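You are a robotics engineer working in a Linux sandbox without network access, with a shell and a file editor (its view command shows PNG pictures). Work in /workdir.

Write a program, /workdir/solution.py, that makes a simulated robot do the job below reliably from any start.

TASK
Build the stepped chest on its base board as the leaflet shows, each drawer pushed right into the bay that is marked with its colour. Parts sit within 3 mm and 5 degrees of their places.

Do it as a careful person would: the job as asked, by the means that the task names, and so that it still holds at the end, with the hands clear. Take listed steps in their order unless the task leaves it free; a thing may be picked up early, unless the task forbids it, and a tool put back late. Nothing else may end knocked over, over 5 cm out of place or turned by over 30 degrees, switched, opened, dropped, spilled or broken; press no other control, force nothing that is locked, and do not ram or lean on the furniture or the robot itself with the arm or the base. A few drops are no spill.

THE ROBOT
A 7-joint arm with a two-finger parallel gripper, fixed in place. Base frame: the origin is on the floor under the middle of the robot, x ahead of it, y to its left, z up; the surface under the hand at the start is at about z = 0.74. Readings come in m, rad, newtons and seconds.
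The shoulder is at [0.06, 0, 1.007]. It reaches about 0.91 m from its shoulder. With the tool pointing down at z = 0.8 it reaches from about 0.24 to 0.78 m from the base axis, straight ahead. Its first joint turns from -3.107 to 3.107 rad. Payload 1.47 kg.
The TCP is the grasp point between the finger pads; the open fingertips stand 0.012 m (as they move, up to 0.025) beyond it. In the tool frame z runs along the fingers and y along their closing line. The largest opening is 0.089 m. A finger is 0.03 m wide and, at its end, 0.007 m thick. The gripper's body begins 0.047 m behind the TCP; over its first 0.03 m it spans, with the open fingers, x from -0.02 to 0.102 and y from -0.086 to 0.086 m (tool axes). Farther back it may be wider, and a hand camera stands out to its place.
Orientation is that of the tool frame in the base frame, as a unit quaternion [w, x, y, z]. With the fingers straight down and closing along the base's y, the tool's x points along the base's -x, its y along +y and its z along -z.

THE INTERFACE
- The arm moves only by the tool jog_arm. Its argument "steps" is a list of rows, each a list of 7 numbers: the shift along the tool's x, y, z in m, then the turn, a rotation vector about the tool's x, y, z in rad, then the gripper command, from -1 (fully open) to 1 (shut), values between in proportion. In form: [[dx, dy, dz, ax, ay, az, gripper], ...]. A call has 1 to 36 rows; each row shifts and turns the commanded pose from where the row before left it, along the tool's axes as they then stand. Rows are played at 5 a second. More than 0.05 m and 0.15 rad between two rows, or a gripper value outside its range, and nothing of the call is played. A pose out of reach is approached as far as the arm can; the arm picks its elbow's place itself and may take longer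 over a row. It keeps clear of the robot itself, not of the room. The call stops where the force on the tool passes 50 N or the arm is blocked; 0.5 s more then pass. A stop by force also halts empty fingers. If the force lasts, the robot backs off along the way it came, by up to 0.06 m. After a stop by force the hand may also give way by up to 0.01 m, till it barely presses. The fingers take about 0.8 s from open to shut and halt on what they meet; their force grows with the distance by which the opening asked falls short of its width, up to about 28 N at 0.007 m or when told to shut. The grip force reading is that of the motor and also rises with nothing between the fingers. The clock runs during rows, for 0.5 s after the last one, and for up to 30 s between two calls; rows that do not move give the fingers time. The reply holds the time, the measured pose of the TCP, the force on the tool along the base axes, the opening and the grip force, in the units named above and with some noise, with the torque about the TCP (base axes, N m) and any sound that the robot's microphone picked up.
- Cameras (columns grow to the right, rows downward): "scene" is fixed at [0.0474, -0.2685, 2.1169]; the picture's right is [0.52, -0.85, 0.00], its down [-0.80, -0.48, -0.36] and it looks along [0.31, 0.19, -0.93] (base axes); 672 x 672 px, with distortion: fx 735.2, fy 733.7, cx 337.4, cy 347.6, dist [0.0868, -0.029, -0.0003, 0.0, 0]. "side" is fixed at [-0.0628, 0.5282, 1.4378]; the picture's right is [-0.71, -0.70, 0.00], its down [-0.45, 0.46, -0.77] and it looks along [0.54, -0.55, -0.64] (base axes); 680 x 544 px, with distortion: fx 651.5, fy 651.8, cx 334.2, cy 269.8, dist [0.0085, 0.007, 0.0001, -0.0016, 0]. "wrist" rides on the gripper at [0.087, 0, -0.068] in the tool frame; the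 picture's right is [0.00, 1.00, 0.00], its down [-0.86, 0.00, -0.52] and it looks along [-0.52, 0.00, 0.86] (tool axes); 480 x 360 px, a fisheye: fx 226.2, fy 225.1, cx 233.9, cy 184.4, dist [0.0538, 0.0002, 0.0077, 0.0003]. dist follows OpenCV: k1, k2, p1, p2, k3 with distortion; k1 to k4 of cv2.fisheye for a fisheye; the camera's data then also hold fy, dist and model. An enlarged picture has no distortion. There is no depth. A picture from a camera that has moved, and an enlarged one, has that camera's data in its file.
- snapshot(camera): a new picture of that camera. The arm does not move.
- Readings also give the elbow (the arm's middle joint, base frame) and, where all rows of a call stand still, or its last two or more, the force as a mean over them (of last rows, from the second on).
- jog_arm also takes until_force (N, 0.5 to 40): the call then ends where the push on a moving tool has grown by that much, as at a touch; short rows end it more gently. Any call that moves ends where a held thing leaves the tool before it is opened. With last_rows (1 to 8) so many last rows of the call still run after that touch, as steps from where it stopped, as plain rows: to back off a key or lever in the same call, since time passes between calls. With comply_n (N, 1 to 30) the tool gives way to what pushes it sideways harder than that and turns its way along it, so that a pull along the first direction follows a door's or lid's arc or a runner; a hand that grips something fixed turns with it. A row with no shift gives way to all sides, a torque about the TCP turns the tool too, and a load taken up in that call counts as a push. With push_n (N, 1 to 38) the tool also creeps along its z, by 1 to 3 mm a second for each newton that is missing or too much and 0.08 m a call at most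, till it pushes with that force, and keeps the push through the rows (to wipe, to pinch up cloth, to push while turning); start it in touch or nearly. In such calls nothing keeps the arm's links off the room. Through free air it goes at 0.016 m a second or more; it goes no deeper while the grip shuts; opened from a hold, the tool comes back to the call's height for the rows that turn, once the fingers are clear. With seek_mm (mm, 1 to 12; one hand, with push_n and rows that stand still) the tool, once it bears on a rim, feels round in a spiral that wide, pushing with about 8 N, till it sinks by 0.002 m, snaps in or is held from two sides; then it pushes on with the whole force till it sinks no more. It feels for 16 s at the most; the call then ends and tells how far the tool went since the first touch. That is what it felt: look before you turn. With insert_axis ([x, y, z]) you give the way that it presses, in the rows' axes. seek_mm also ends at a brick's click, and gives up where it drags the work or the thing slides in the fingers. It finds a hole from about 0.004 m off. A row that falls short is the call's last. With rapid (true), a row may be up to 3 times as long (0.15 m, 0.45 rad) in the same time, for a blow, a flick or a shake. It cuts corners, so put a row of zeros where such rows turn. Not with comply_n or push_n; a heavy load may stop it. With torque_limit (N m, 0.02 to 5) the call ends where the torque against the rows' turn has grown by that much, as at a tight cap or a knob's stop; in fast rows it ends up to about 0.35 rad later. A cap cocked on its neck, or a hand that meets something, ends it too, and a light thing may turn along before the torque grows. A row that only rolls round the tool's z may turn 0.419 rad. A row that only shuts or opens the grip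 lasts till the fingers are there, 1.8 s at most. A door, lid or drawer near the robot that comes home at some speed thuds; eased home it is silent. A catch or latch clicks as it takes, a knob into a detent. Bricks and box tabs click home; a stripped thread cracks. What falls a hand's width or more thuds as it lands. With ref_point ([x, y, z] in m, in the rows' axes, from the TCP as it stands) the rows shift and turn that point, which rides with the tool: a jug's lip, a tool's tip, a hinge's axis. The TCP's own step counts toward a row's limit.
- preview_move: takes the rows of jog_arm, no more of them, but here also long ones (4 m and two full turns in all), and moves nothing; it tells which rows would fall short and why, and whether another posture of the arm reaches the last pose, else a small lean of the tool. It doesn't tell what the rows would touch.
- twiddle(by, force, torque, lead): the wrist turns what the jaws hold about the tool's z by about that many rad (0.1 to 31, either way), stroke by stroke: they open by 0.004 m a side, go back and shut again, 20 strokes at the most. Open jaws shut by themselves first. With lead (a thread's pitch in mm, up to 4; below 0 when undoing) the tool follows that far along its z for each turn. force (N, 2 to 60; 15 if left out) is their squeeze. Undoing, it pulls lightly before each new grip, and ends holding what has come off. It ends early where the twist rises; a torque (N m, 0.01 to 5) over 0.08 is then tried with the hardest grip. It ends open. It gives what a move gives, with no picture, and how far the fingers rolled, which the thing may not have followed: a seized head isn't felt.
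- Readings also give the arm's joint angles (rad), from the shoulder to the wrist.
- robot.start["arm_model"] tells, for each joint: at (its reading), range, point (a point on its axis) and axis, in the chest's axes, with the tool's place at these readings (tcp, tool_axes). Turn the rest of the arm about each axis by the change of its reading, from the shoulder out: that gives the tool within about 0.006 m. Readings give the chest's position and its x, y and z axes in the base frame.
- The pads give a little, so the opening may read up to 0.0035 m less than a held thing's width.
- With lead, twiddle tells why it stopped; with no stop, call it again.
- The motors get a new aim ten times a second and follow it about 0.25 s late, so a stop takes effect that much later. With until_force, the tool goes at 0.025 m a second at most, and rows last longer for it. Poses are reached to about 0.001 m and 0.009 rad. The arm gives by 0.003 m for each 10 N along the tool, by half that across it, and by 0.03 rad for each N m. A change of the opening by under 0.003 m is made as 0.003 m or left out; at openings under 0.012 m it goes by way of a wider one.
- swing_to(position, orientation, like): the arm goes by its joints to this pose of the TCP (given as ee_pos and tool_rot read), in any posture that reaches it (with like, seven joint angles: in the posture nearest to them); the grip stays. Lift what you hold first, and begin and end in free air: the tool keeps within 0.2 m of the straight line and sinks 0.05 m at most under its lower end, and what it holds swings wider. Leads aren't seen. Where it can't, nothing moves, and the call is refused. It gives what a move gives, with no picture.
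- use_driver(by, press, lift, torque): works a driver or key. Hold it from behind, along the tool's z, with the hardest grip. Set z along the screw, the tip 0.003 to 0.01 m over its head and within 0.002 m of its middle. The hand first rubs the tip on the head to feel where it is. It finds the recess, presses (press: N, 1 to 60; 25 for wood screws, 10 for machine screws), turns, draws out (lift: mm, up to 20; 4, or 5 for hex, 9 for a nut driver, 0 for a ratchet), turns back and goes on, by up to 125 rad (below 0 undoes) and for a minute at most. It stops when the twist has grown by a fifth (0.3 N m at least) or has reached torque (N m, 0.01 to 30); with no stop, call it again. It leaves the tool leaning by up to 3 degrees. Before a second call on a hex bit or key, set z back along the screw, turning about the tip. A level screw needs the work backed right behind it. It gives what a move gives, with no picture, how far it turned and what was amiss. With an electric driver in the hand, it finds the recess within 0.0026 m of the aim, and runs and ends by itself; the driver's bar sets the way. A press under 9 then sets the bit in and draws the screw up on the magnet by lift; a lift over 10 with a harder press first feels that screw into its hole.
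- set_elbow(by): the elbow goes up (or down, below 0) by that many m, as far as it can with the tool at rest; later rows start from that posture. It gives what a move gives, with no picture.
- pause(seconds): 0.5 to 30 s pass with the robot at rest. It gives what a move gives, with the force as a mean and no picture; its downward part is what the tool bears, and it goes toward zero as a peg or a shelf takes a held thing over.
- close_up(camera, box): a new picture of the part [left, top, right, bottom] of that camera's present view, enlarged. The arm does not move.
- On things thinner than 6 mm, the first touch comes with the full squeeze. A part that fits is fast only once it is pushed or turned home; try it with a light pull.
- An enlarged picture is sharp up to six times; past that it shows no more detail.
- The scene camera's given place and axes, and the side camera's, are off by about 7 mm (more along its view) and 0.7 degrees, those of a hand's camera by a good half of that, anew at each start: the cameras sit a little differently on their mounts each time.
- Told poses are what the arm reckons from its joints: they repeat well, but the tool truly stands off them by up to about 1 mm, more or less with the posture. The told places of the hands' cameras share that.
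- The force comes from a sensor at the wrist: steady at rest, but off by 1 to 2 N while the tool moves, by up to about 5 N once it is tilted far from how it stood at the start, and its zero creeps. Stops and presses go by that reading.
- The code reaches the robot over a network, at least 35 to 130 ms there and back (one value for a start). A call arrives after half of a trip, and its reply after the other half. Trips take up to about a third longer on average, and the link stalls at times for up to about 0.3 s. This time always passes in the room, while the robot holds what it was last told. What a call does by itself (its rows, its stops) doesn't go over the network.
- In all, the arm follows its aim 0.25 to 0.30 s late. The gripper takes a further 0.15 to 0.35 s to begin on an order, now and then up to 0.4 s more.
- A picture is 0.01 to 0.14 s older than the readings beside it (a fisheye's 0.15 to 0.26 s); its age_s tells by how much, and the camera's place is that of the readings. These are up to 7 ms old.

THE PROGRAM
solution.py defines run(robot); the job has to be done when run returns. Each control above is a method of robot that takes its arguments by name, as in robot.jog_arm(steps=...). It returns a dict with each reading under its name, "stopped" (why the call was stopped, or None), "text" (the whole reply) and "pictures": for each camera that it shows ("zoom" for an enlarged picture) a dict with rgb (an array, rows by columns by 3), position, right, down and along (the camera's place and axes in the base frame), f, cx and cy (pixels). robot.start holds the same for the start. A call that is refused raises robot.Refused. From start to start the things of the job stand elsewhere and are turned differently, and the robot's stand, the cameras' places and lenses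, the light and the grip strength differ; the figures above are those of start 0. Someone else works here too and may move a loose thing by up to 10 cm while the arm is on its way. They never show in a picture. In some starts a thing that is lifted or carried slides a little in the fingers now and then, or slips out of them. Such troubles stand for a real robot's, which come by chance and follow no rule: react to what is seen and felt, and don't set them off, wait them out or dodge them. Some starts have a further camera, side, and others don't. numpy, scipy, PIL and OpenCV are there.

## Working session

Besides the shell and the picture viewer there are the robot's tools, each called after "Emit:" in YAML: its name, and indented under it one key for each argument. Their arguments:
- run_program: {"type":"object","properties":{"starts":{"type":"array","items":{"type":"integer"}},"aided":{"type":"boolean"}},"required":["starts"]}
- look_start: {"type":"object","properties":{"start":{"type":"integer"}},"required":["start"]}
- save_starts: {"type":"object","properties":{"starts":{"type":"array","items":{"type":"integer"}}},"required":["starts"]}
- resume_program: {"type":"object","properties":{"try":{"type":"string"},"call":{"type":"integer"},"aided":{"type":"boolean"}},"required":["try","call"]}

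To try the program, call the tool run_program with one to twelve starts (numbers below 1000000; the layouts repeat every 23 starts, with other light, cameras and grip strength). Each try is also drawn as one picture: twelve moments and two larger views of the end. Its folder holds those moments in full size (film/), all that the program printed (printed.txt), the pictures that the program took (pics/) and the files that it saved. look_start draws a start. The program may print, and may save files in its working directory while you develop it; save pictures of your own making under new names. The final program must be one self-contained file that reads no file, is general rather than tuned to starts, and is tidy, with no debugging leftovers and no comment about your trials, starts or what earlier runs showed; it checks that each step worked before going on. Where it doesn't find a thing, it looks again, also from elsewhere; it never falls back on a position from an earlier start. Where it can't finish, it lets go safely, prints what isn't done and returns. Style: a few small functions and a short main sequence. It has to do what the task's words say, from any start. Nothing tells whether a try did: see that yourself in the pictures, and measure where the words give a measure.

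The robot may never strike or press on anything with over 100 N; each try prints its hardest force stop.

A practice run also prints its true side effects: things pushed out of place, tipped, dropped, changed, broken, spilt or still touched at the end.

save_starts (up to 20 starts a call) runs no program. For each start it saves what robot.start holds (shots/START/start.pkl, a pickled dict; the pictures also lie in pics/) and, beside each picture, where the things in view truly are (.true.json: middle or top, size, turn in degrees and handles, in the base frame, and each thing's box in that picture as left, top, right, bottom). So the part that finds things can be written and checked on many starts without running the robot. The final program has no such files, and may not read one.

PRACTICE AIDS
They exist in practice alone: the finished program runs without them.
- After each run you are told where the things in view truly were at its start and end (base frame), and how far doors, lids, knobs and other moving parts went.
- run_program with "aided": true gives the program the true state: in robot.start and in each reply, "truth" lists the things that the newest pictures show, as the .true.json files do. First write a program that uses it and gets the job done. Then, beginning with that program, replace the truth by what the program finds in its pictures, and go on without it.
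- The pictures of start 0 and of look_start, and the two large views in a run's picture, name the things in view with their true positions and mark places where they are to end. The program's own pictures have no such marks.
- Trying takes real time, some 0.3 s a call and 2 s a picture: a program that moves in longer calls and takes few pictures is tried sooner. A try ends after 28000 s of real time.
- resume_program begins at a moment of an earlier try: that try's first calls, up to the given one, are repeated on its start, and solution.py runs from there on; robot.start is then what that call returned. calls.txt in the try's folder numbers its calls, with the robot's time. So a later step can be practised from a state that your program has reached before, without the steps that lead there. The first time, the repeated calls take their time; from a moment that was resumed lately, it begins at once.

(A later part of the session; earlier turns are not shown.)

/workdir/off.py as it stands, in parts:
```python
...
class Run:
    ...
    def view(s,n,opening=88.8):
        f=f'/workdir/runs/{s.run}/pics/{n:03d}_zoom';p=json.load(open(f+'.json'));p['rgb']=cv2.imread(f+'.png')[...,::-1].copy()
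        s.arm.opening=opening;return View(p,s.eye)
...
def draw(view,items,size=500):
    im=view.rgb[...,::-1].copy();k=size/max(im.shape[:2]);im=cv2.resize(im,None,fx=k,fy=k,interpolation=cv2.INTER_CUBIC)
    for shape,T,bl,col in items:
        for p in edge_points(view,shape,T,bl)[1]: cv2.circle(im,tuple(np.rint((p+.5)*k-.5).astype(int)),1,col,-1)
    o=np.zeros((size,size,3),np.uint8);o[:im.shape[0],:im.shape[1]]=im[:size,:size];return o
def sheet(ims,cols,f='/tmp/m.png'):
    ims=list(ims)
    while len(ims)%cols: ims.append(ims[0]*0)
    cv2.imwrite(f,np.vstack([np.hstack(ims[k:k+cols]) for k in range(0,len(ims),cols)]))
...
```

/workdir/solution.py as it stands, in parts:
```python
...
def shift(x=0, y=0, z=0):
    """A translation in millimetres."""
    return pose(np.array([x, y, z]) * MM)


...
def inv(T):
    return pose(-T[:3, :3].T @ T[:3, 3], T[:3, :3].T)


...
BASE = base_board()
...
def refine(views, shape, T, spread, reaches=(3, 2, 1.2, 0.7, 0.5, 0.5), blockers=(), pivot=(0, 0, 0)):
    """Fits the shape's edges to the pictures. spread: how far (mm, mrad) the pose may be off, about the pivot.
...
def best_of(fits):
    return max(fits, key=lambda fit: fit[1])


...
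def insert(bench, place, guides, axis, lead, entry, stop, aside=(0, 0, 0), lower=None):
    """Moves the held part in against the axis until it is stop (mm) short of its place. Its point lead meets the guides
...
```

View /tmp/m.png

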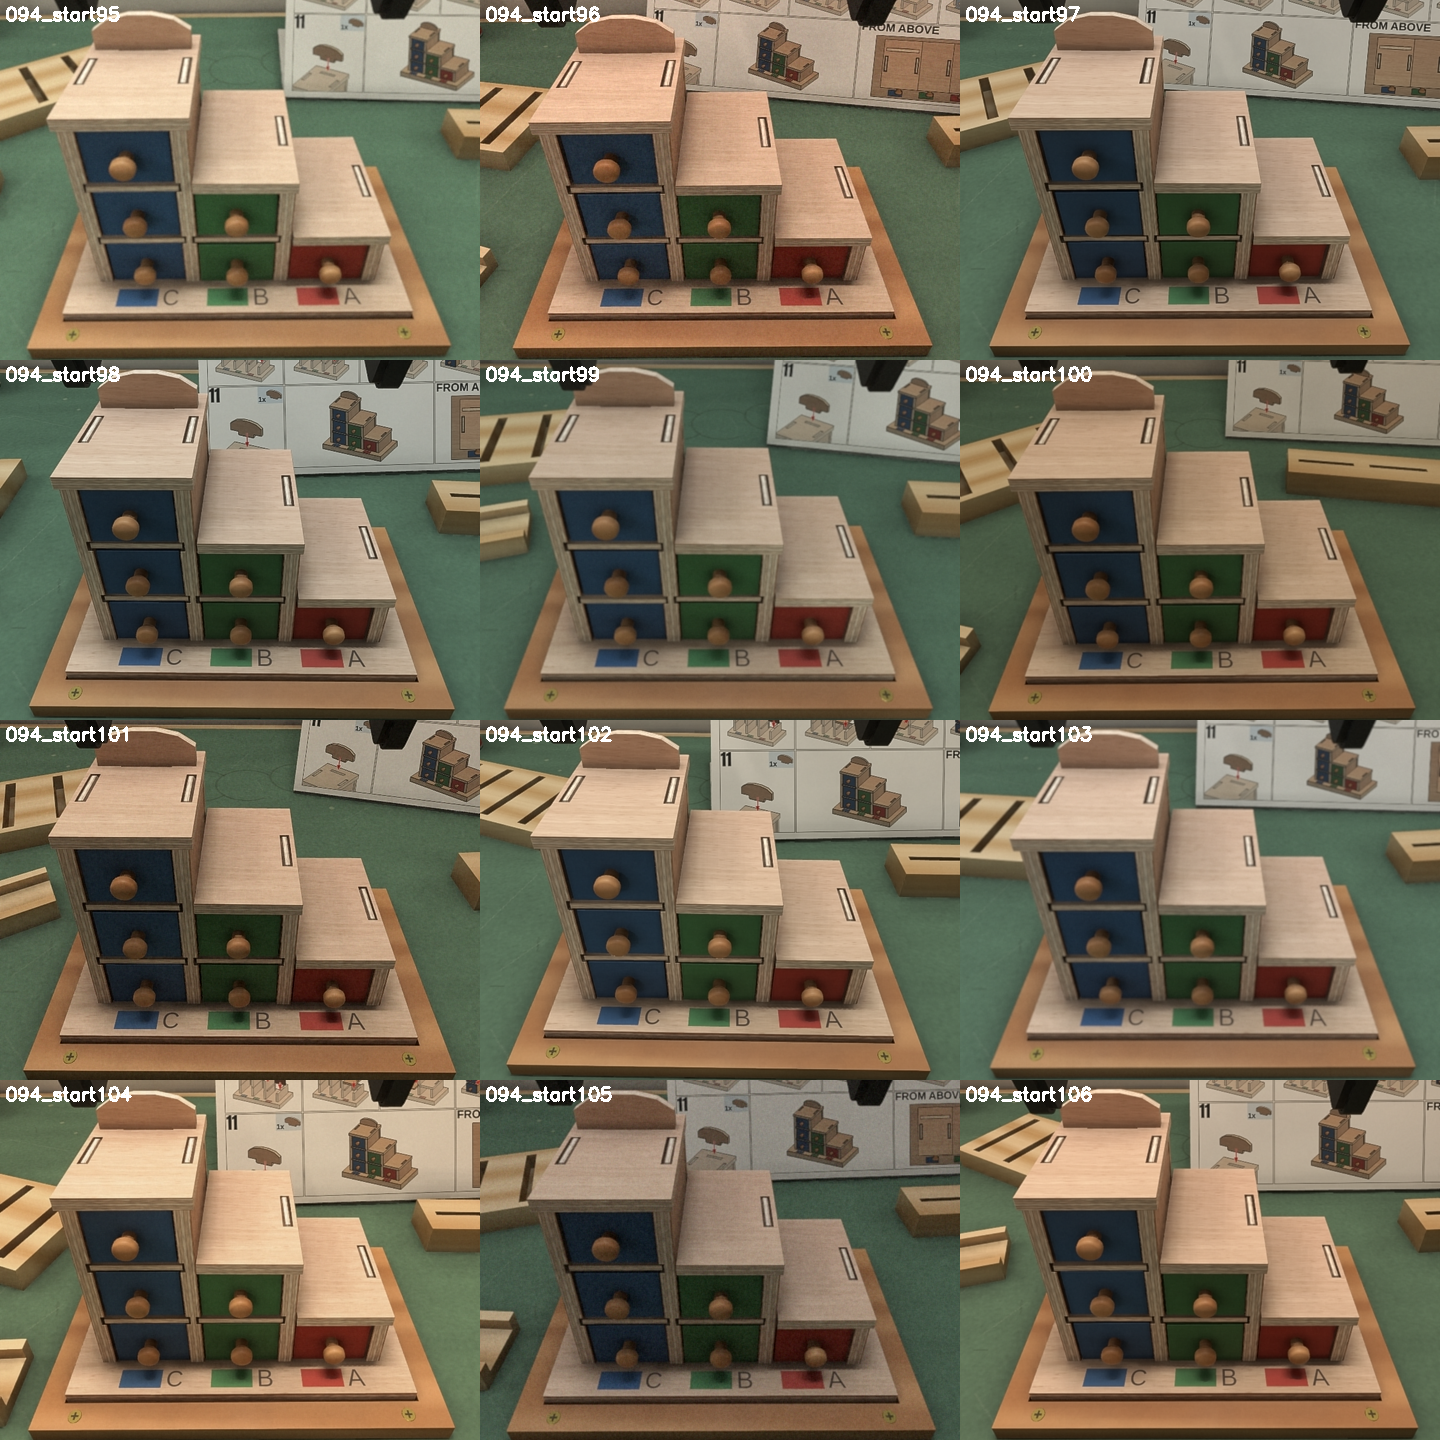

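Emit:
save_starts:
  starts: [95,96,97,98,99,100,101,102,103,104,105,106]

```text
shots/95: start.pkl, pics/000_scene.true.json, pics/000_wrist.true.json, pics/000_side.true.json
shots/96: start.pkl, pics/000_scene.true.json, pics/000_wrist.true.json, pics/000_side.true.json
shots/97: start.pkl, pics/000_scene.true.json, pics/000_wrist.true.json, pics/000_side.true.json
shots/98: start.pkl, pics/000_scene.true.json, pics/000_wrist.true.json, pics/000_side.true.json
shots/99: start.pkl, pics/000_scene.true.json, pics/000_wrist.true.json, pics/000_side.true.json
shots/100: start.pkl, pics/000_scene.true.json, pics/000_wrist.true.json, pics/000_side.true.json
shots/101: start.pkl, pics/000_scene.true.json, pics/000_wrist.true.json, pics/000_side.true.json
shots/102: start.pkl, pics/000_scene.true.json, pics/000_wrist.true.json, pics/000_side.true.json
shots/103: start.pkl, pics/000_scene.true.json, pics/000_wrist.true.json, pics/000_side.true.json
shots/104: start.pkl, pics/000_scene.true.json, pics/000_wrist.true.json, pics/000_side.true.json
shots/105: start.pkl, pics/000_scene.true.json, pics/000_wrist.true.json, pics/000_side.true.json
shots/106: start.pkl, pics/000_scene.true.json, pics/000_wrist.true.json, pics/000_side.true.json
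```

```bash
cd /workdir && cmp solution.py fallback_094.py && echo same && python -m py_compile solution.py && wc -l solution.py && grep -nE "open\(|DEBUG|truth|imwrite|pickle|np\.load" solution.py | head; ls -d runs/094_*; ls runs/094_start95 runs/094_start95/pics | tail -20; sed -n 1,80p off.py
```

```text
same
2116 solution.py
runs/094_start100
runs/094_start101
runs/094_start102
runs/094_start103
runs/094_start104
runs/094_start105
runs/094_start106
runs/094_start95
runs/094_start96
runs/094_start97
runs/094_start98
runs/094_start99
712_zoom.json
712_zoom.png
716_zoom.json
716_zoom.png
726_zoom.json
726_zoom.png
731_zoom.json
731_zoom.png
739_zoom.json
739_zoom.png
740_zoom.json
740_zoom.png
744_zoom.json
744_zoom.png
749_zoom.json
749_zoom.png
753_zoom.json
753_zoom.png
784_zoom.json
784_zoom.png
"""offline: a finished unaided run's calibration and pictures.  R=Run('070_start63'); R.view(n,opening)"""
import glob,re,json,pickle,os,sys
sys.path.insert(0,'/workdir')
import numpy as np,cv2
from skills import *
np.set_printoptions(suppress=True,precision=1,linewidth=200)
class Run:
    def __init__(s,run):
        s.run=run;k=int(run.split('start')[1]);s.start=pickle.load(open(f'/workdir/shots/{k}/start.pkl','rb'))
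        s.ns=sorted(int(re.findall(r'(\d+)_zoom',f)[0]) for f in glob.glob(f'/workdir/runs/{run}/pics/*zoom.png'))
        class R: start=s.start;Refused=ValueError
        s.arm=Arm(R);s.eye=Eye(s.arm);c=f'/tmp/cal_{run}.pkl'
        if os.path.exists(c): s.chest,s.eye.error=pickle.load(open(c,'rb'))
        else:
            it=iter(s.ns);s.arm.travel=s.arm.move=lambda *a,**k:None;s.eye.look=lambda *a:s.view(next(it))
            s.chest=calibrate(s.arm,s.eye);pickle.dump((s.chest,s.eye.error),open(c,'wb'))
    def view(s,n,opening=88.8):
        f=f'/workdir/runs/{s.run}/pics/{n:03d}_zoom';p=json.load(open(f+'.json'));p['rgb']=cv2.imread(f+'.png')[...,::-1].copy()
        s.arm.opening=opening;return View(p,s.eye)
    def place(s,k): return s.chest@shift(*PLAN[k].place)
    def solids(s,k): return [(s.chest@shift(z=-18),TABLE.blocks),(s.chest,BASE.blocks),(s.chest,UNDERLAY.blocks)]+[(s.place(j),PLAN[j].shape.blocks) for j in range(k)]
    def tool(s,n): return inv(s.chest)@s.view(n).tool
def draw(view,items,size=500):
    im=view.rgb[...,::-1].copy();k=size/max(im.shape[:2]);im=cv2.resize(im,None,fx=k,fy=k,interpolation=cv2.INTER_CUBIC)
    for shape,T,bl,col in items:
        for p in edge_points(view,shape,T,bl)[1]: cv2.circle(im,tuple(np.rint((p+.5)*k-.5).astype(int)),1,col,-1)
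    o=np.zeros((size,size,3),np.uint8);o[:im.shape[0],:im.shape[1]]=im[:size,:size];return o
def sheet(ims,cols,f='/tmp/m.png'):
    ims=list(ims)
    while len(ims)%cols: ims.append(ims[0]*0)
    cv2.imwrite(f,np.vstack([np.hstack(ims[k:k+cols]) for k in range(0,len(ims),cols)]))
def stocked(run):
    """the bench after take_stock, from the run's pictures"""
    import devrun,io,contextlib
    c=f'/tmp/bench_{run}.pkl'
    if not os.path.exists(c):
        R=Run(run);b=Bench(R.arm,PLAN);R.eye=b.eye;it=iter(R.ns);b.arm.travel=b.arm.move=lambda *a,**k:None;b.eye.look=lambda *a:R.view(next(it))
        b.take_stock()
        devrun.P(open(c,'wb')).dump({k:v for k,v in b.__dict__.items() if k not in('arm','eye','wanted')})
    return devrun.U(open(c,'rb')).load()
```

```bash
cd /workdir && for k in 95 96 97 98 99 100 101 102 103 104 105 106; do echo "== $k"; tail -n 25 runs/094_start$k/printed.txt | cut -c1-200; done; ls -t *.png | head
```

```text
== 95
== 96
Trouble with the wide top board: it slipped out of the fingers.
Trouble with the shelf board: it slipped out of the fingers.
Trouble with the middle bay drawer: it is not where it was.
== 97
Trouble with the shelf board: it slipped out of the fingers.
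Trouble with the middle bay drawer: it slipped out of the fingers.
== 98
Trouble with the medium upright: it slipped out of the fingers.
Trouble with the medium upright: it slipped out of the fingers.
Trouble with the medium upright: it did not go in.
Trouble with the medium back panel: it slipped out of the fingers.
Trouble with the short back panel: it slipped out of the fingers.
== 99
Trouble with the left bay drawer: it is not where it was.
== 100
== 101
Trouble with the left bay drawer: it is not where it was.
== 102
== 103
== 104
Trouble with the left bay drawer: it is not where it was.
== 105
== 106
m0.png
m1.png
```

```bash
cd /workdir && grep -nE "^def |^class |^    def " solution.py | sed -n 1,220p
```

```text
18:class Trouble(Exception):
22:class OutOfReach(Trouble):
26:class Unseen(Trouble):
30:class Restaged(Exception):
34:class Lost(Exception):
40:def pose(position=(0, 0, 0), rotation=np.eye(3)):
46:def shift(x=0, y=0, z=0):
51:def turn(x=0, y=0, z=0):
56:def step_pose(step):
60:def step_between(A, B):
66:def inv(T):
70:def apply(T, points):
74:def unit(vectors):
78:def wrapped(angle):
82:def heading(T, axis=0):
86:def hand(camera_side, lean=0.0):
91:def tip_length(opening):
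96:def finger_blocks(opening, play=0):
107:def hand_blocks(opening, play=0):
113:def forearm(T):
121:def box_corners(bounds):
125:def boxes(solids):
132:def gap(first, second, enough=20):
145:def sweep(A, B, corners, extra_turns=0):
158:class Arm:
161:    def __init__(self, robot):
168:    def read(self, reply, moved_freely=True):
182:    def forward(self, joints):
189:    def postures(self, T):
205:    def reaches(self, *poses):
208:    def rows(self, targets, speed):
220:    def move(self, *targets, speed=30, rest=1, **options):
232:    def go(self, *targets, **options):
241:    def overhead(self, T):
248:    def winding_at(self, T):
254:    def rise(self):
267:    def cross(self, T, like):
277:    def travel(self, T):
289:    def swing(self, T, like):
298:    def can_follow(self, path):
308:    def settle(self, T, point, axis):
322:    def glide(self, offset, **options):
326:    def press(self, offset, speed, force):
332:    def set_opening(self, opening, wait=True):
340:def camera_pose(picture):
344:class View:
347:    def __init__(self, picture, eye):
354:    def camera(self):
358:    def tool(self):
361:    def pixels(self, points, camera=None):
365:    def fingers(self):
368:    def clear(self):
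376:    def inside(self, pixels, margin=4):
380:def sample(image, pixels):
386:class Eye:
389:    def __init__(self, arm):
394:    def look(self, points, margin=6):
409:    def viewpoint(self, point, distance, orientation, angle=0.0):
417:def ring(x0, x1, y0, y1, z):
422:def posts(xs, ys, z0, z1):
426:def along_y(xs, y0, y1, zs):
430:def along_x(x0, x1, ys, zs):
434:class Shape:
439:    def __init__(self, edges, blocks, plan=(), plan_z=0, rest=0, twins=(), handles=()):
448:    def turned(self, T, axes):
452:    def alike(self, T):
467:def base_board():
475:def upright(height, sides, ledge):
499:def back_panel(height, rest):
509:def crest_strip():
520:def top_board(half, slots, twin):
527:def shelf_board():
533:def drawer_box():
544:def rails(half):
551:def rack(half_length, half_depth, height, walls):
580:def search(views, shape, floor, centre, extent, count=1, grain=1.5 * MM):
618:def hidden(points, camera, blockers):
630:def edge_points(view, shape, T, blockers):
651:def nearest_edge(view, pixels, run, reach):
671:def refine(views, shape, T, spread, reaches=(3, 2, 1.2, 0.7, 0.5, 0.5), blockers=(), pivot=(0, 0, 0)):
703:def evidence(view, shape, T, blockers):
712:def best_of(fits):
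720:def find_base(arm, eye):
733:def calibrate(arm, eye):
750:    def level_base(x):
753:    def misses(x):
762:def survey(arm, eye, base, offset=0.0):
775:def colours(views, points):
786:def colour_along(views, T, start, end):
793:def is_bare(shares):
798:def free_spots(views, base):
809:def direction_map(view, segments, thickness):
817:def share_along(view, directions, segments):
825:def straight_edges(view, expected):
836:def depth_in(points, solids):
843:def lines_in_space(views, floor, known, expected):
870:def corners_of(lines):
885:def frames_along(lines):
894:def matching_poses(lines, edges):
905:def pose_guesses(lines, shape, count):
927:def odd_patches(views, point, floor, known):
943:def resting(shape, side):
950:def resting_guesses(patches, shape):
957:def best_fit(views, shape, guesses, known, reaches):
973:def look_around(arm, eye, point, extent):
998:def rests_on(holder, thing):
1003:class Bench:
1006:    def __init__(self, arm, plan):
1012:    def solids(self, but=None):
1015:    def carcass(self):
1019:    def in_the_way(self, shape, T):
1025:    def lacks(self, name):
1028:    def lacking(self):
1031:    def forget(self, thing):
1034:    def vacant(self, shape, T):
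1042:    def candidates(self, views, shape, count):
1046:    def drawer_name(self, views, T):
1054:    def stock_drawers(self, views):
1063:    def stock_rails(self, views, rails, shapes):
1080:    def stock_rack(self, views, rack, slots, shapes):
1106:    def chart(self, views):
1116:    def take_stock(self):
1136:    def close_views(self, shape, T):
1141:    def laid_flat(self, views, shape, T, support):
1154:    def examine(self, name, shape, T, least=LIKELY):
1170:    def follow(self, holder):
1189:    def is_gone(self, views, thing):
1192:    def hunt(self, point, least):
1221:    def find(self, name):
1251:def pinch(at, depth, width, camera_side, lean=0.0):
1256:def corner_pinch(at, width, camera_side, lean):
1261:def rising(T):
1266:def can_grasp(bench, T, grasp, but=None, play=PLAY):
1279:def deepest(tip, blocks, obstacles):
1290:def grasps_on(shape, T, solids):
1316:def grip(bench, thing, T, grasp):
1355:def let_go(arm, away):
1362:def laden_hand(bench, T, sunk=0):
1368:def way_out(bench):
1374:    def tool(cell):
1392:def lift(bench, height):
1397:def routes(bench, T):
1427:def best_route(bench, T):
1439:def carry(bench, T):
1451:def uprighting(bench):
1460:def lift_out(bench, height, tare):
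1475:def tip_up(bench):
1487:def measure_held(bench, gain):
1497:    def fitted(T, play, reaches=(1.5, 1, 0.7, 0.5, 0.5)):
1515:def measure_guides(bench, guides, point):
1520:    def fitted(x, y):
1535:def line_up(bench, stand, mouth, lead, way):
1549:def insert(bench, place, guides, axis, lead, entry, stop, aside=(0, 0, 0), lower=None):
1583:def is_free(bench, thing, T, margin):
1587:def on_the_mat(bench, thing, attitudes):
1598:def stands(bench, thing):
1612:def propped_up(bench, thing, R):
1621:def layovers(bench, thing, ends):
1639:def topplings(bench, thing):
1647:def set_down(bench, T):
1665:def shoves(bench, thing):
1682:def touches(bench, thing, move):
1702:def plan_shove(bench, thing):
1715:def shove(bench, thing):
1734:def plan_restage(bench, thing, grasps):
1749:def restage(bench, thing, grasps):
1759:def take(bench, part, place, grasps, height):
1774:def put_down_by_feel(bench):
1786:def unload(bench, neatly):
1812:def bay_sides(bench, place):
1817:def fit_upright(bench, part, place):
1826:def fit_panel(bench, part, place):
1834:def fit_crest(bench, part, place):
1844:def fit_wide_top(bench, part, place):
1850:def press_down(bench, place):
1861:def push_forward(bench, place, pusher):
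1873:def lies_behind(thing, place):
1879:def fit_narrow_top(bench, part, place):
1897:def push_home(bench, part, place, face, distance):
1920:def sticking_out(bench, part, place):
1931:def fit_shelf(bench, part, place):
1941:def fit_drawer(bench, part, place):
1954:def offset_from(place, shape, T):
1960:def borne_out(bench, shape, place, views):
1968:def in_place(bench, part, place):
1983:def already_there(bench, part, place):
1992:def back_off(bench):
2004:def try_to_fit(bench, part, place):
2016:def fit(bench, part):
2046:def check_top(bench, index):
2064:def build(bench, part):
2072:def look_over(bench):
2093:def finish(bench):
2106:def run(robot):
```

```bash
cd /workdir && tail -n 150 solution.py; grep -n "PLAN" solution.py | head -20
```

```text
def in_place(bench, part, place):
    """Looks whether the part sits in its place, in doubt from all sides. A drawer is told by the colour of its front;
    the panels and the crest, which the hand sees edge-on, are also looked at from behind."""
    corners = apply(place, part.shape.corners)
    views = [bench.eye.look(corners, 10)]
    if part.shape is DRAWER:
        differences = np.linalg.norm(bench.marks - colour_along(views, place, (-20, 0, 8), (20, 0, 8)), axis=1)
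        return DRAWER_NAMES[differences.argmin()] == part.name
    if part.fit in (fit_panel, fit_crest):
        bench.arm.travel(bench.eye.viewpoint(corners.mean(0), 0.27, hand(heading(place) + BACK), 0.55))
        views.append(bench.eye.look(corners, 10))
    return (all(borne_out(bench, part.shape, place, [view]) for view in views)
            or borne_out(bench, part.shape, place, bench.close_views(part.shape, place)))


def already_there(bench, part, place):
    """Whether a part that got away has dropped right into its place; it then leaves the stock."""
    for thing in bench.find(part.name):
        if offset_from(place, part.shape, thing.pose) < (2.5 if part.shape in (SHELF, DRAWER) else 3.5):
            bench.forget(thing)
            return True
    return False


def back_off(bench):
    """After a mishap: puts down what is still held, or takes the empty fingers away and looks round there."""
    arm = bench.arm
    bench.last_seen = arm.pose[:3, 3]
    if arm.holding:
        return unload(bench, neatly=arm.dice.random() < 0.7)
    arm.set_opening(arm.opening + 8)
    arm.move(arm.aim @ shift(z=-30), speed=10, until_force=10)
    arm.set_opening(FULL_OPENING, wait=False)
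    bench.hunt(bench.last_seen, SURE)


def try_to_fit(bench, part, place):
    """Returns whether the part is then seen in its place; if not, it is looked for from all sides."""
    part.fit(bench, part, place)
    if in_place(bench, part, place):
        return True
    print(f"The {part.name} is not seen in its place.")
    back_off(bench)
    if bench.lacks(part.name):
        bench.examine(part.name, part.shape, place)
    return False


def fit(bench, part):
    """Fits one part, and tries again from wherever it has got to if that goes wrong. Returns the number of attempts."""
    place, trouble = bench.chest @ shift(*part.place), None
    for attempt in range(1, 21):
        try:
            if trouble:
                back_off(bench)
            trouble = None
            if already_there(bench, part, place) or try_to_fit(bench, part, place):
                bench.wanted.remove(part)
                bench.built.append(Thing(part.name, part.shape, place))
                return attempt
        except Restaged:
            continue
        except (Trouble, bench.arm.robot.Refused) as reason:
            trouble = reason
            print(f"Trouble with the {part.name}: {reason}.")
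    raise Lost(trouble or "it is not seen in its place")


PLAN = [Part(name, shape, (x, 0, 0), fit_upright) for (name, shape), x in zip(UPRIGHTS.items(), COLUMNS)]
PLAN += [Part(name, shape, (x, 37.3, 0), fit_panel) for (name, shape), x in zip(PANELS.items(), BAYS)]
PLAN += [Part("narrow top board", NARROW_TOP, (BAYS[bay] + 5.55, 0, ROOFS[bay]), fit_narrow_top) for bay in (2, 1)]
PLAN += [Part("wide top board", WIDE_TOP, (BAYS[0], 0, ROOFS[0]), fit_wide_top)]
PLAN += [Part("shelf board", SHELF, (BAYS[bay], -4.5, ROOFS[level]), fit_shelf) for bay, level in ((0, 2), (0, 1), (1, 2))]
PLAN += [Part(name, DRAWER, (BAYS[bay], -42.7, z), fit_drawer)
         for bay, name in enumerate(DRAWER_NAMES) for z in FLOORS[:3 - bay]]
PLAN += [Part("crest strip", CREST, (BAYS[0], 28, ROOFS[0] + 8), fit_crest)]


def check_top(bench, index):
    """Looks whether a top board, which lies loose on its tenons, is still in its place; if not, it is fitted again."""
    _, shape, place = top = bench.built[index]
    views = bench.close_views(shape, place)
    fits = [refine(views, shape, place @ shift(0, y, z), (4, 4, 4, 80, 80, 80), (3, 2, 1.2, 0.8, 0.8), bench.solids(top),
                   shape.middle) for y in range(-12, 19, 6) for z in (0, 4)]
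    T, support = best_of(fits)
    if any(offset_from(place, shape, P) < 3.5 and seated > max(0.55, support - 0.1) for P, seated in fits):
        return
    print(f"The {top.name} is no longer in its place.")
    del bench.built[index]
    bench.wanted.insert(0, PLAN[index])
    bench.stock += [top._replace(pose=T)] * (support > FAMILIAR)
    bench.last_seen = place[:3, 3]
    fit(bench, PLAN[index])
    bench.built.insert(index, bench.built.pop())


def build(bench, part):
    """Fits the part; after a mishap it also makes sure that no top board has been pushed off."""
    tops = [index for index, thing in enumerate(bench.built) if thing.shape in (NARROW_TOP, WIDE_TOP)]
    if fit(bench, part) > 1:
        for index in tops:
            check_top(bench, index)


def look_over(bench):
    """Pushes the shelves home once more, since a drawer can drag its shelf along,
    and then each drawer that is seen to have crept out of its bay."""
    front = apply(bench.chest, box_corners([(-95, 95), (-62, -40), (0, 130)]) * MM)
    stand = bench.eye.viewpoint(front.mean(0), 0.25, pose(rotation=bench.chest[:3, :3]) @ hand(FRONT, 0.45), 0.25)
    shelves, drawers = ([pair for pair in zip(PLAN, bench.built) if pair[0].shape is shape] for shape in (SHELF, DRAWER))
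    for part, shelf in shelves:
        try:
            push_home(bench, part, shelf.pose, SHELF_EDGE, 8)
        except OutOfReach as reason:
            print(f"Not done: the second push on a {part.name}, since {reason}.")
    bench.arm.travel(stand)
    view = bench.eye.look(front)
    for part, drawer in drawers:
        T, support = best_of(refine([view], DRAWER, drawer.pose @ shift(y=-out), (0.7, 3, 0.3, 3, 3, 10),
                                    blockers=bench.solids(drawer)) for out in (0, 4, 8))
        if support > LIKELY and (inv(T) @ drawer.pose)[Y, 3] > 3.5 * MM:
            bench.stock.append(drawer._replace(pose=T))
            fit_drawer(bench, part, drawer.pose)


def finish(bench):
    """Puts down what the hand still holds and takes the hand clear."""
    arm = bench.arm
    with suppress(Trouble, Lost, arm.robot.Refused):
        if arm.holding:
            unload(bench, neatly=False)
    with suppress(Trouble, arm.robot.Refused):
        if arm.holding:
            arm.glide((0, 0, -300), speed=5, until_force=4)
            let_go(arm, (0, 0, 30))
        arm.travel(pose([0.42, 0, 1.1]) @ hand(0))


def run(robot):
    bench = Bench(Arm(robot), PLAN)
    try:
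        bench.take_stock()
        for part in PLAN:
            build(bench, part)
        look_over(bench)
    except (Trouble, Restaged, Lost, robot.Refused) as reason:
        print(f"Stopped: {reason}.")
        print("Not done:", ", ".join(part.name for part in bench.wanted) or "the last check of the drawers")
    finish(bench)
2036:PLAN = [Part(name, shape, (x, 0, 0), fit_upright) for (name, shape), x in zip(UPRIGHTS.items(), COLUMNS)]
2037:PLAN += [Part(name, shape, (x, 37.3, 0), fit_panel) for (name, shape), x in zip(PANELS.items(), BAYS)]
2038:PLAN += [Part("narrow top board", NARROW_TOP, (BAYS[bay] + 5.55, 0, ROOFS[bay]), fit_narrow_top) for bay in (2, 1)]
2039:PLAN += [Part("wide top board", WIDE_TOP, (BAYS[0], 0, ROOFS[0]), fit_wide_top)]
2040:PLAN += [Part("shelf board", SHELF, (BAYS[bay], -4.5, ROOFS[level]), fit_shelf) for bay, level in ((0, 2), (0, 1), (1, 2))]
2041:PLAN += [Part(name, DRAWER, (BAYS[bay], -42.7, z), fit_drawer)
2043:PLAN += [Part("crest strip", CREST, (BAYS[0], 28, ROOFS[0] + 8), fit_crest)]
2057:    bench.wanted.insert(0, PLAN[index])
2060:    fit(bench, PLAN[index])
2077:    shelves, drawers = ([pair for pair in zip(PLAN, bench.built) if pair[0].shape is shape] for shape in (SHELF, DRAWER))
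2107:    bench = Bench(Arm(robot), PLAN)
2110:        for part in PLAN:
```

```bash
cd /workdir && cat > /tmp/measure.py <<'E'
import sys
sys.path.insert(0,'/workdir')
from off import *
import solution as S
from multiprocessing import Pool
def one(k):
    R=Run(f'094_start{k}')
    v=R.view(R.ns[-1],70)
    P=S.PLAN
    places=[R.chest@shift(*p.place) for p in P]
    out=[];items=[]
    for j,p in enumerate(P):
        if p.shape not in (S.DRAWER,): continue
        bl=[(R.chest,S.BASE.blocks)]+[(places[i],P[i].shape.blocks) for i in range(len(P)) if i!=j]
        T,sup=S.best_of(S.refine([v],p.shape,places[j]@shift(y=-o),(1.5,3,0.5,10,10,30),blockers=bl) for o in (0,2,4,8))
        d=inv(places[j])@T
        ang=np.degrees(np.linalg.norm(cv2.Rodrigues(d[:3,:3].copy())[0]))
        out.append((p.name[:6],d[:3,3]*1000,ang,sup));items.append((p.shape,T,bl,(0,255,255)))
    return k,out,draw(v,items,560)
with Pool(4) as pool: res=pool.map(one,range(95,107))
for k,out,_ in res:
    print(k,' | '.join(f"{n} {d[0]:+.1f} {d[1]:+.1f} {d[2]:+.1f} a{a:.1f} s{s:.2f}" for n,d,a,s in out))
sheet([r[2] for r in res],4,'/tmp/m.png')
E
time python /tmp/measure.py
```

```text
95 left b +0.2 +0.3 +0.0 a0.2 s0.97 | left b +0.2 +0.6 -0.0 a0.1 s1.00 | left b +1.4 -6.3 -0.0 a0.1 s0.61 | middle +0.2 -1.1 +0.0 a0.1 s0.80 | middle -1.2 -1.9 -0.1 a0.2 s1.00 | right  +0.1 -2.5 +0.0 a0.1 s0.67
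96 left b +0.4 -5.2 -0.0 a0.1 s0.54 | left b +0.7 -2.2 -0.1 a0.5 s0.90 | left b +0.6 -2.4 -0.1 a0.4 s0.76 | middle +0.2 -0.5 +0.0 a0.0 s0.60 | middle -1.3 -2.2 -0.1 a0.2 s1.00 | right  -0.2 -2.7 +0.0 a0.4 s0.91
97 left b -1.3 +1.2 +0.1 a0.1 s0.64 | left b +0.3 -0.4 +0.1 a0.8 s0.75 | left b +0.7 -0.7 -0.1 a0.3 s1.00 | middle +0.4 +1.1 +0.0 a0.1 s0.72 | middle -0.0 -0.2 +0.0 a0.1 s0.67 | right  -0.8 -3.6 -0.1 a0.3 s0.59
98 left b +0.1 +0.1 +0.1 a0.2 s0.79 | left b -1.1 +0.1 +0.0 a0.4 s0.67 | left b +0.5 -1.7 -0.0 a0.1 s1.00 | middle +0.3 -4.8 -0.0 a0.2 s0.67 | middle +0.4 -1.9 -0.0 a0.0 s1.00 | right  +0.9 +0.6 +0.0 a0.2 s0.63
99 left b +0.5 -0.1 -0.0 a0.4 s0.75 | left b +0.4 +0.2 +0.0 a0.5 s0.73 | left b +0.7 -1.5 -0.1 a0.5 s1.00 | middle +0.5 -0.1 -0.0 a0.2 s0.70 | middle +0.7 -1.4 +0.0 a0.0 s1.00 | right  +1.1 +0.5 +0.0 a0.0 s0.67
100 left b +0.2 +0.1 +0.0 a0.7 s0.86 | left b +0.1 +0.4 +0.1 a0.5 s0.94 | left b +0.6 -0.9 -0.1 a0.3 s1.00 | middle +0.6 +0.4 +0.0 a0.1 s0.76 | middle +0.5 -0.8 -0.0 a0.3 s1.00 | right  +0.8 +1.3 +0.0 a0.2 s0.68
101 left b +0.2 +0.2 +0.0 a0.4 s0.74 | left b -1.2 -1.1 +0.1 a0.7 s0.60 | left b -0.7 -2.6 +0.1 a0.7 s0.88 | middle +0.6 +0.0 +0.0 a0.1 s0.51 | middle +0.2 -1.9 +0.0 a0.2 s1.00 | right  +0.1 -2.7 +0.1 a0.7 s0.89
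102 left b +1.5 -6.4 +0.0 a1.1 s0.70 | left b +0.3 +0.1 +0.0 a0.3 s0.73 | left b -0.4 -2.4 -0.0 a0.2 s0.76 | middle +0.6 -1.1 +0.0 a0.1 s0.64 | middle +0.6 -2.5 -0.0 a0.1 s0.96 | right  -0.8 -0.6 +0.0 a0.2 s0.95
103 left b -0.1 +0.2 +0.0 a0.2 s1.00 | left b -1.6 +0.1 +0.1 a0.2 s0.92 | left b +0.5 -2.5 -0.2 a0.3 s0.76 | middle +0.4 -0.5 +0.1 a0.2 s0.65 | middle +0.4 -1.9 -0.1 a0.1 s1.00 | right  +0.5 +0.2 +0.0 a0.2 s0.50
104 left b +0.3 +0.9 +0.1 a0.6 s0.90 | left b -0.7 -1.8 +0.1 a0.2 s0.69 | left b +0.2 -1.4 -0.1 a0.1 s0.96 | middle +0.3 +1.3 +0.0 a0.5 s0.64 | middle +0.5 -1.8 -0.0 a0.1 s1.00 | right  -0.3 -3.9 -0.1 a0.5 s0.63
105 left b +0.0 +0.6 +0.1 a1.4 s0.66 | left b +0.7 -1.6 -0.1 a0.1 s0.82 | left b +0.7 -1.8 -0.1 a0.2 s0.73 | middle -0.7 -5.1 +0.1 a0.2 s0.62 | middle +0.5 -2.0 -0.0 a0.2 s1.00 | right  +0.7 +0.2 +0.0 a0.0 s0.59
106 left b -0.2 +1.1 +0.0 a0.2 s0.66 | left b -0.7 +1.6 +0.1 a0.2 s0.67 | left b +0.9 -1.7 -0.1 a0.5 s0.79 | middle +0.5 -0.1 -0.0 a0.3 s0.76 | middle +0.7 -1.3 -0.0 a0.1 s0.91 | right  +1.1 +0.8 +0.1 a0.7 s0.91
real	1m7.740s
user	2m7.191s
sys	0m4.443s
```

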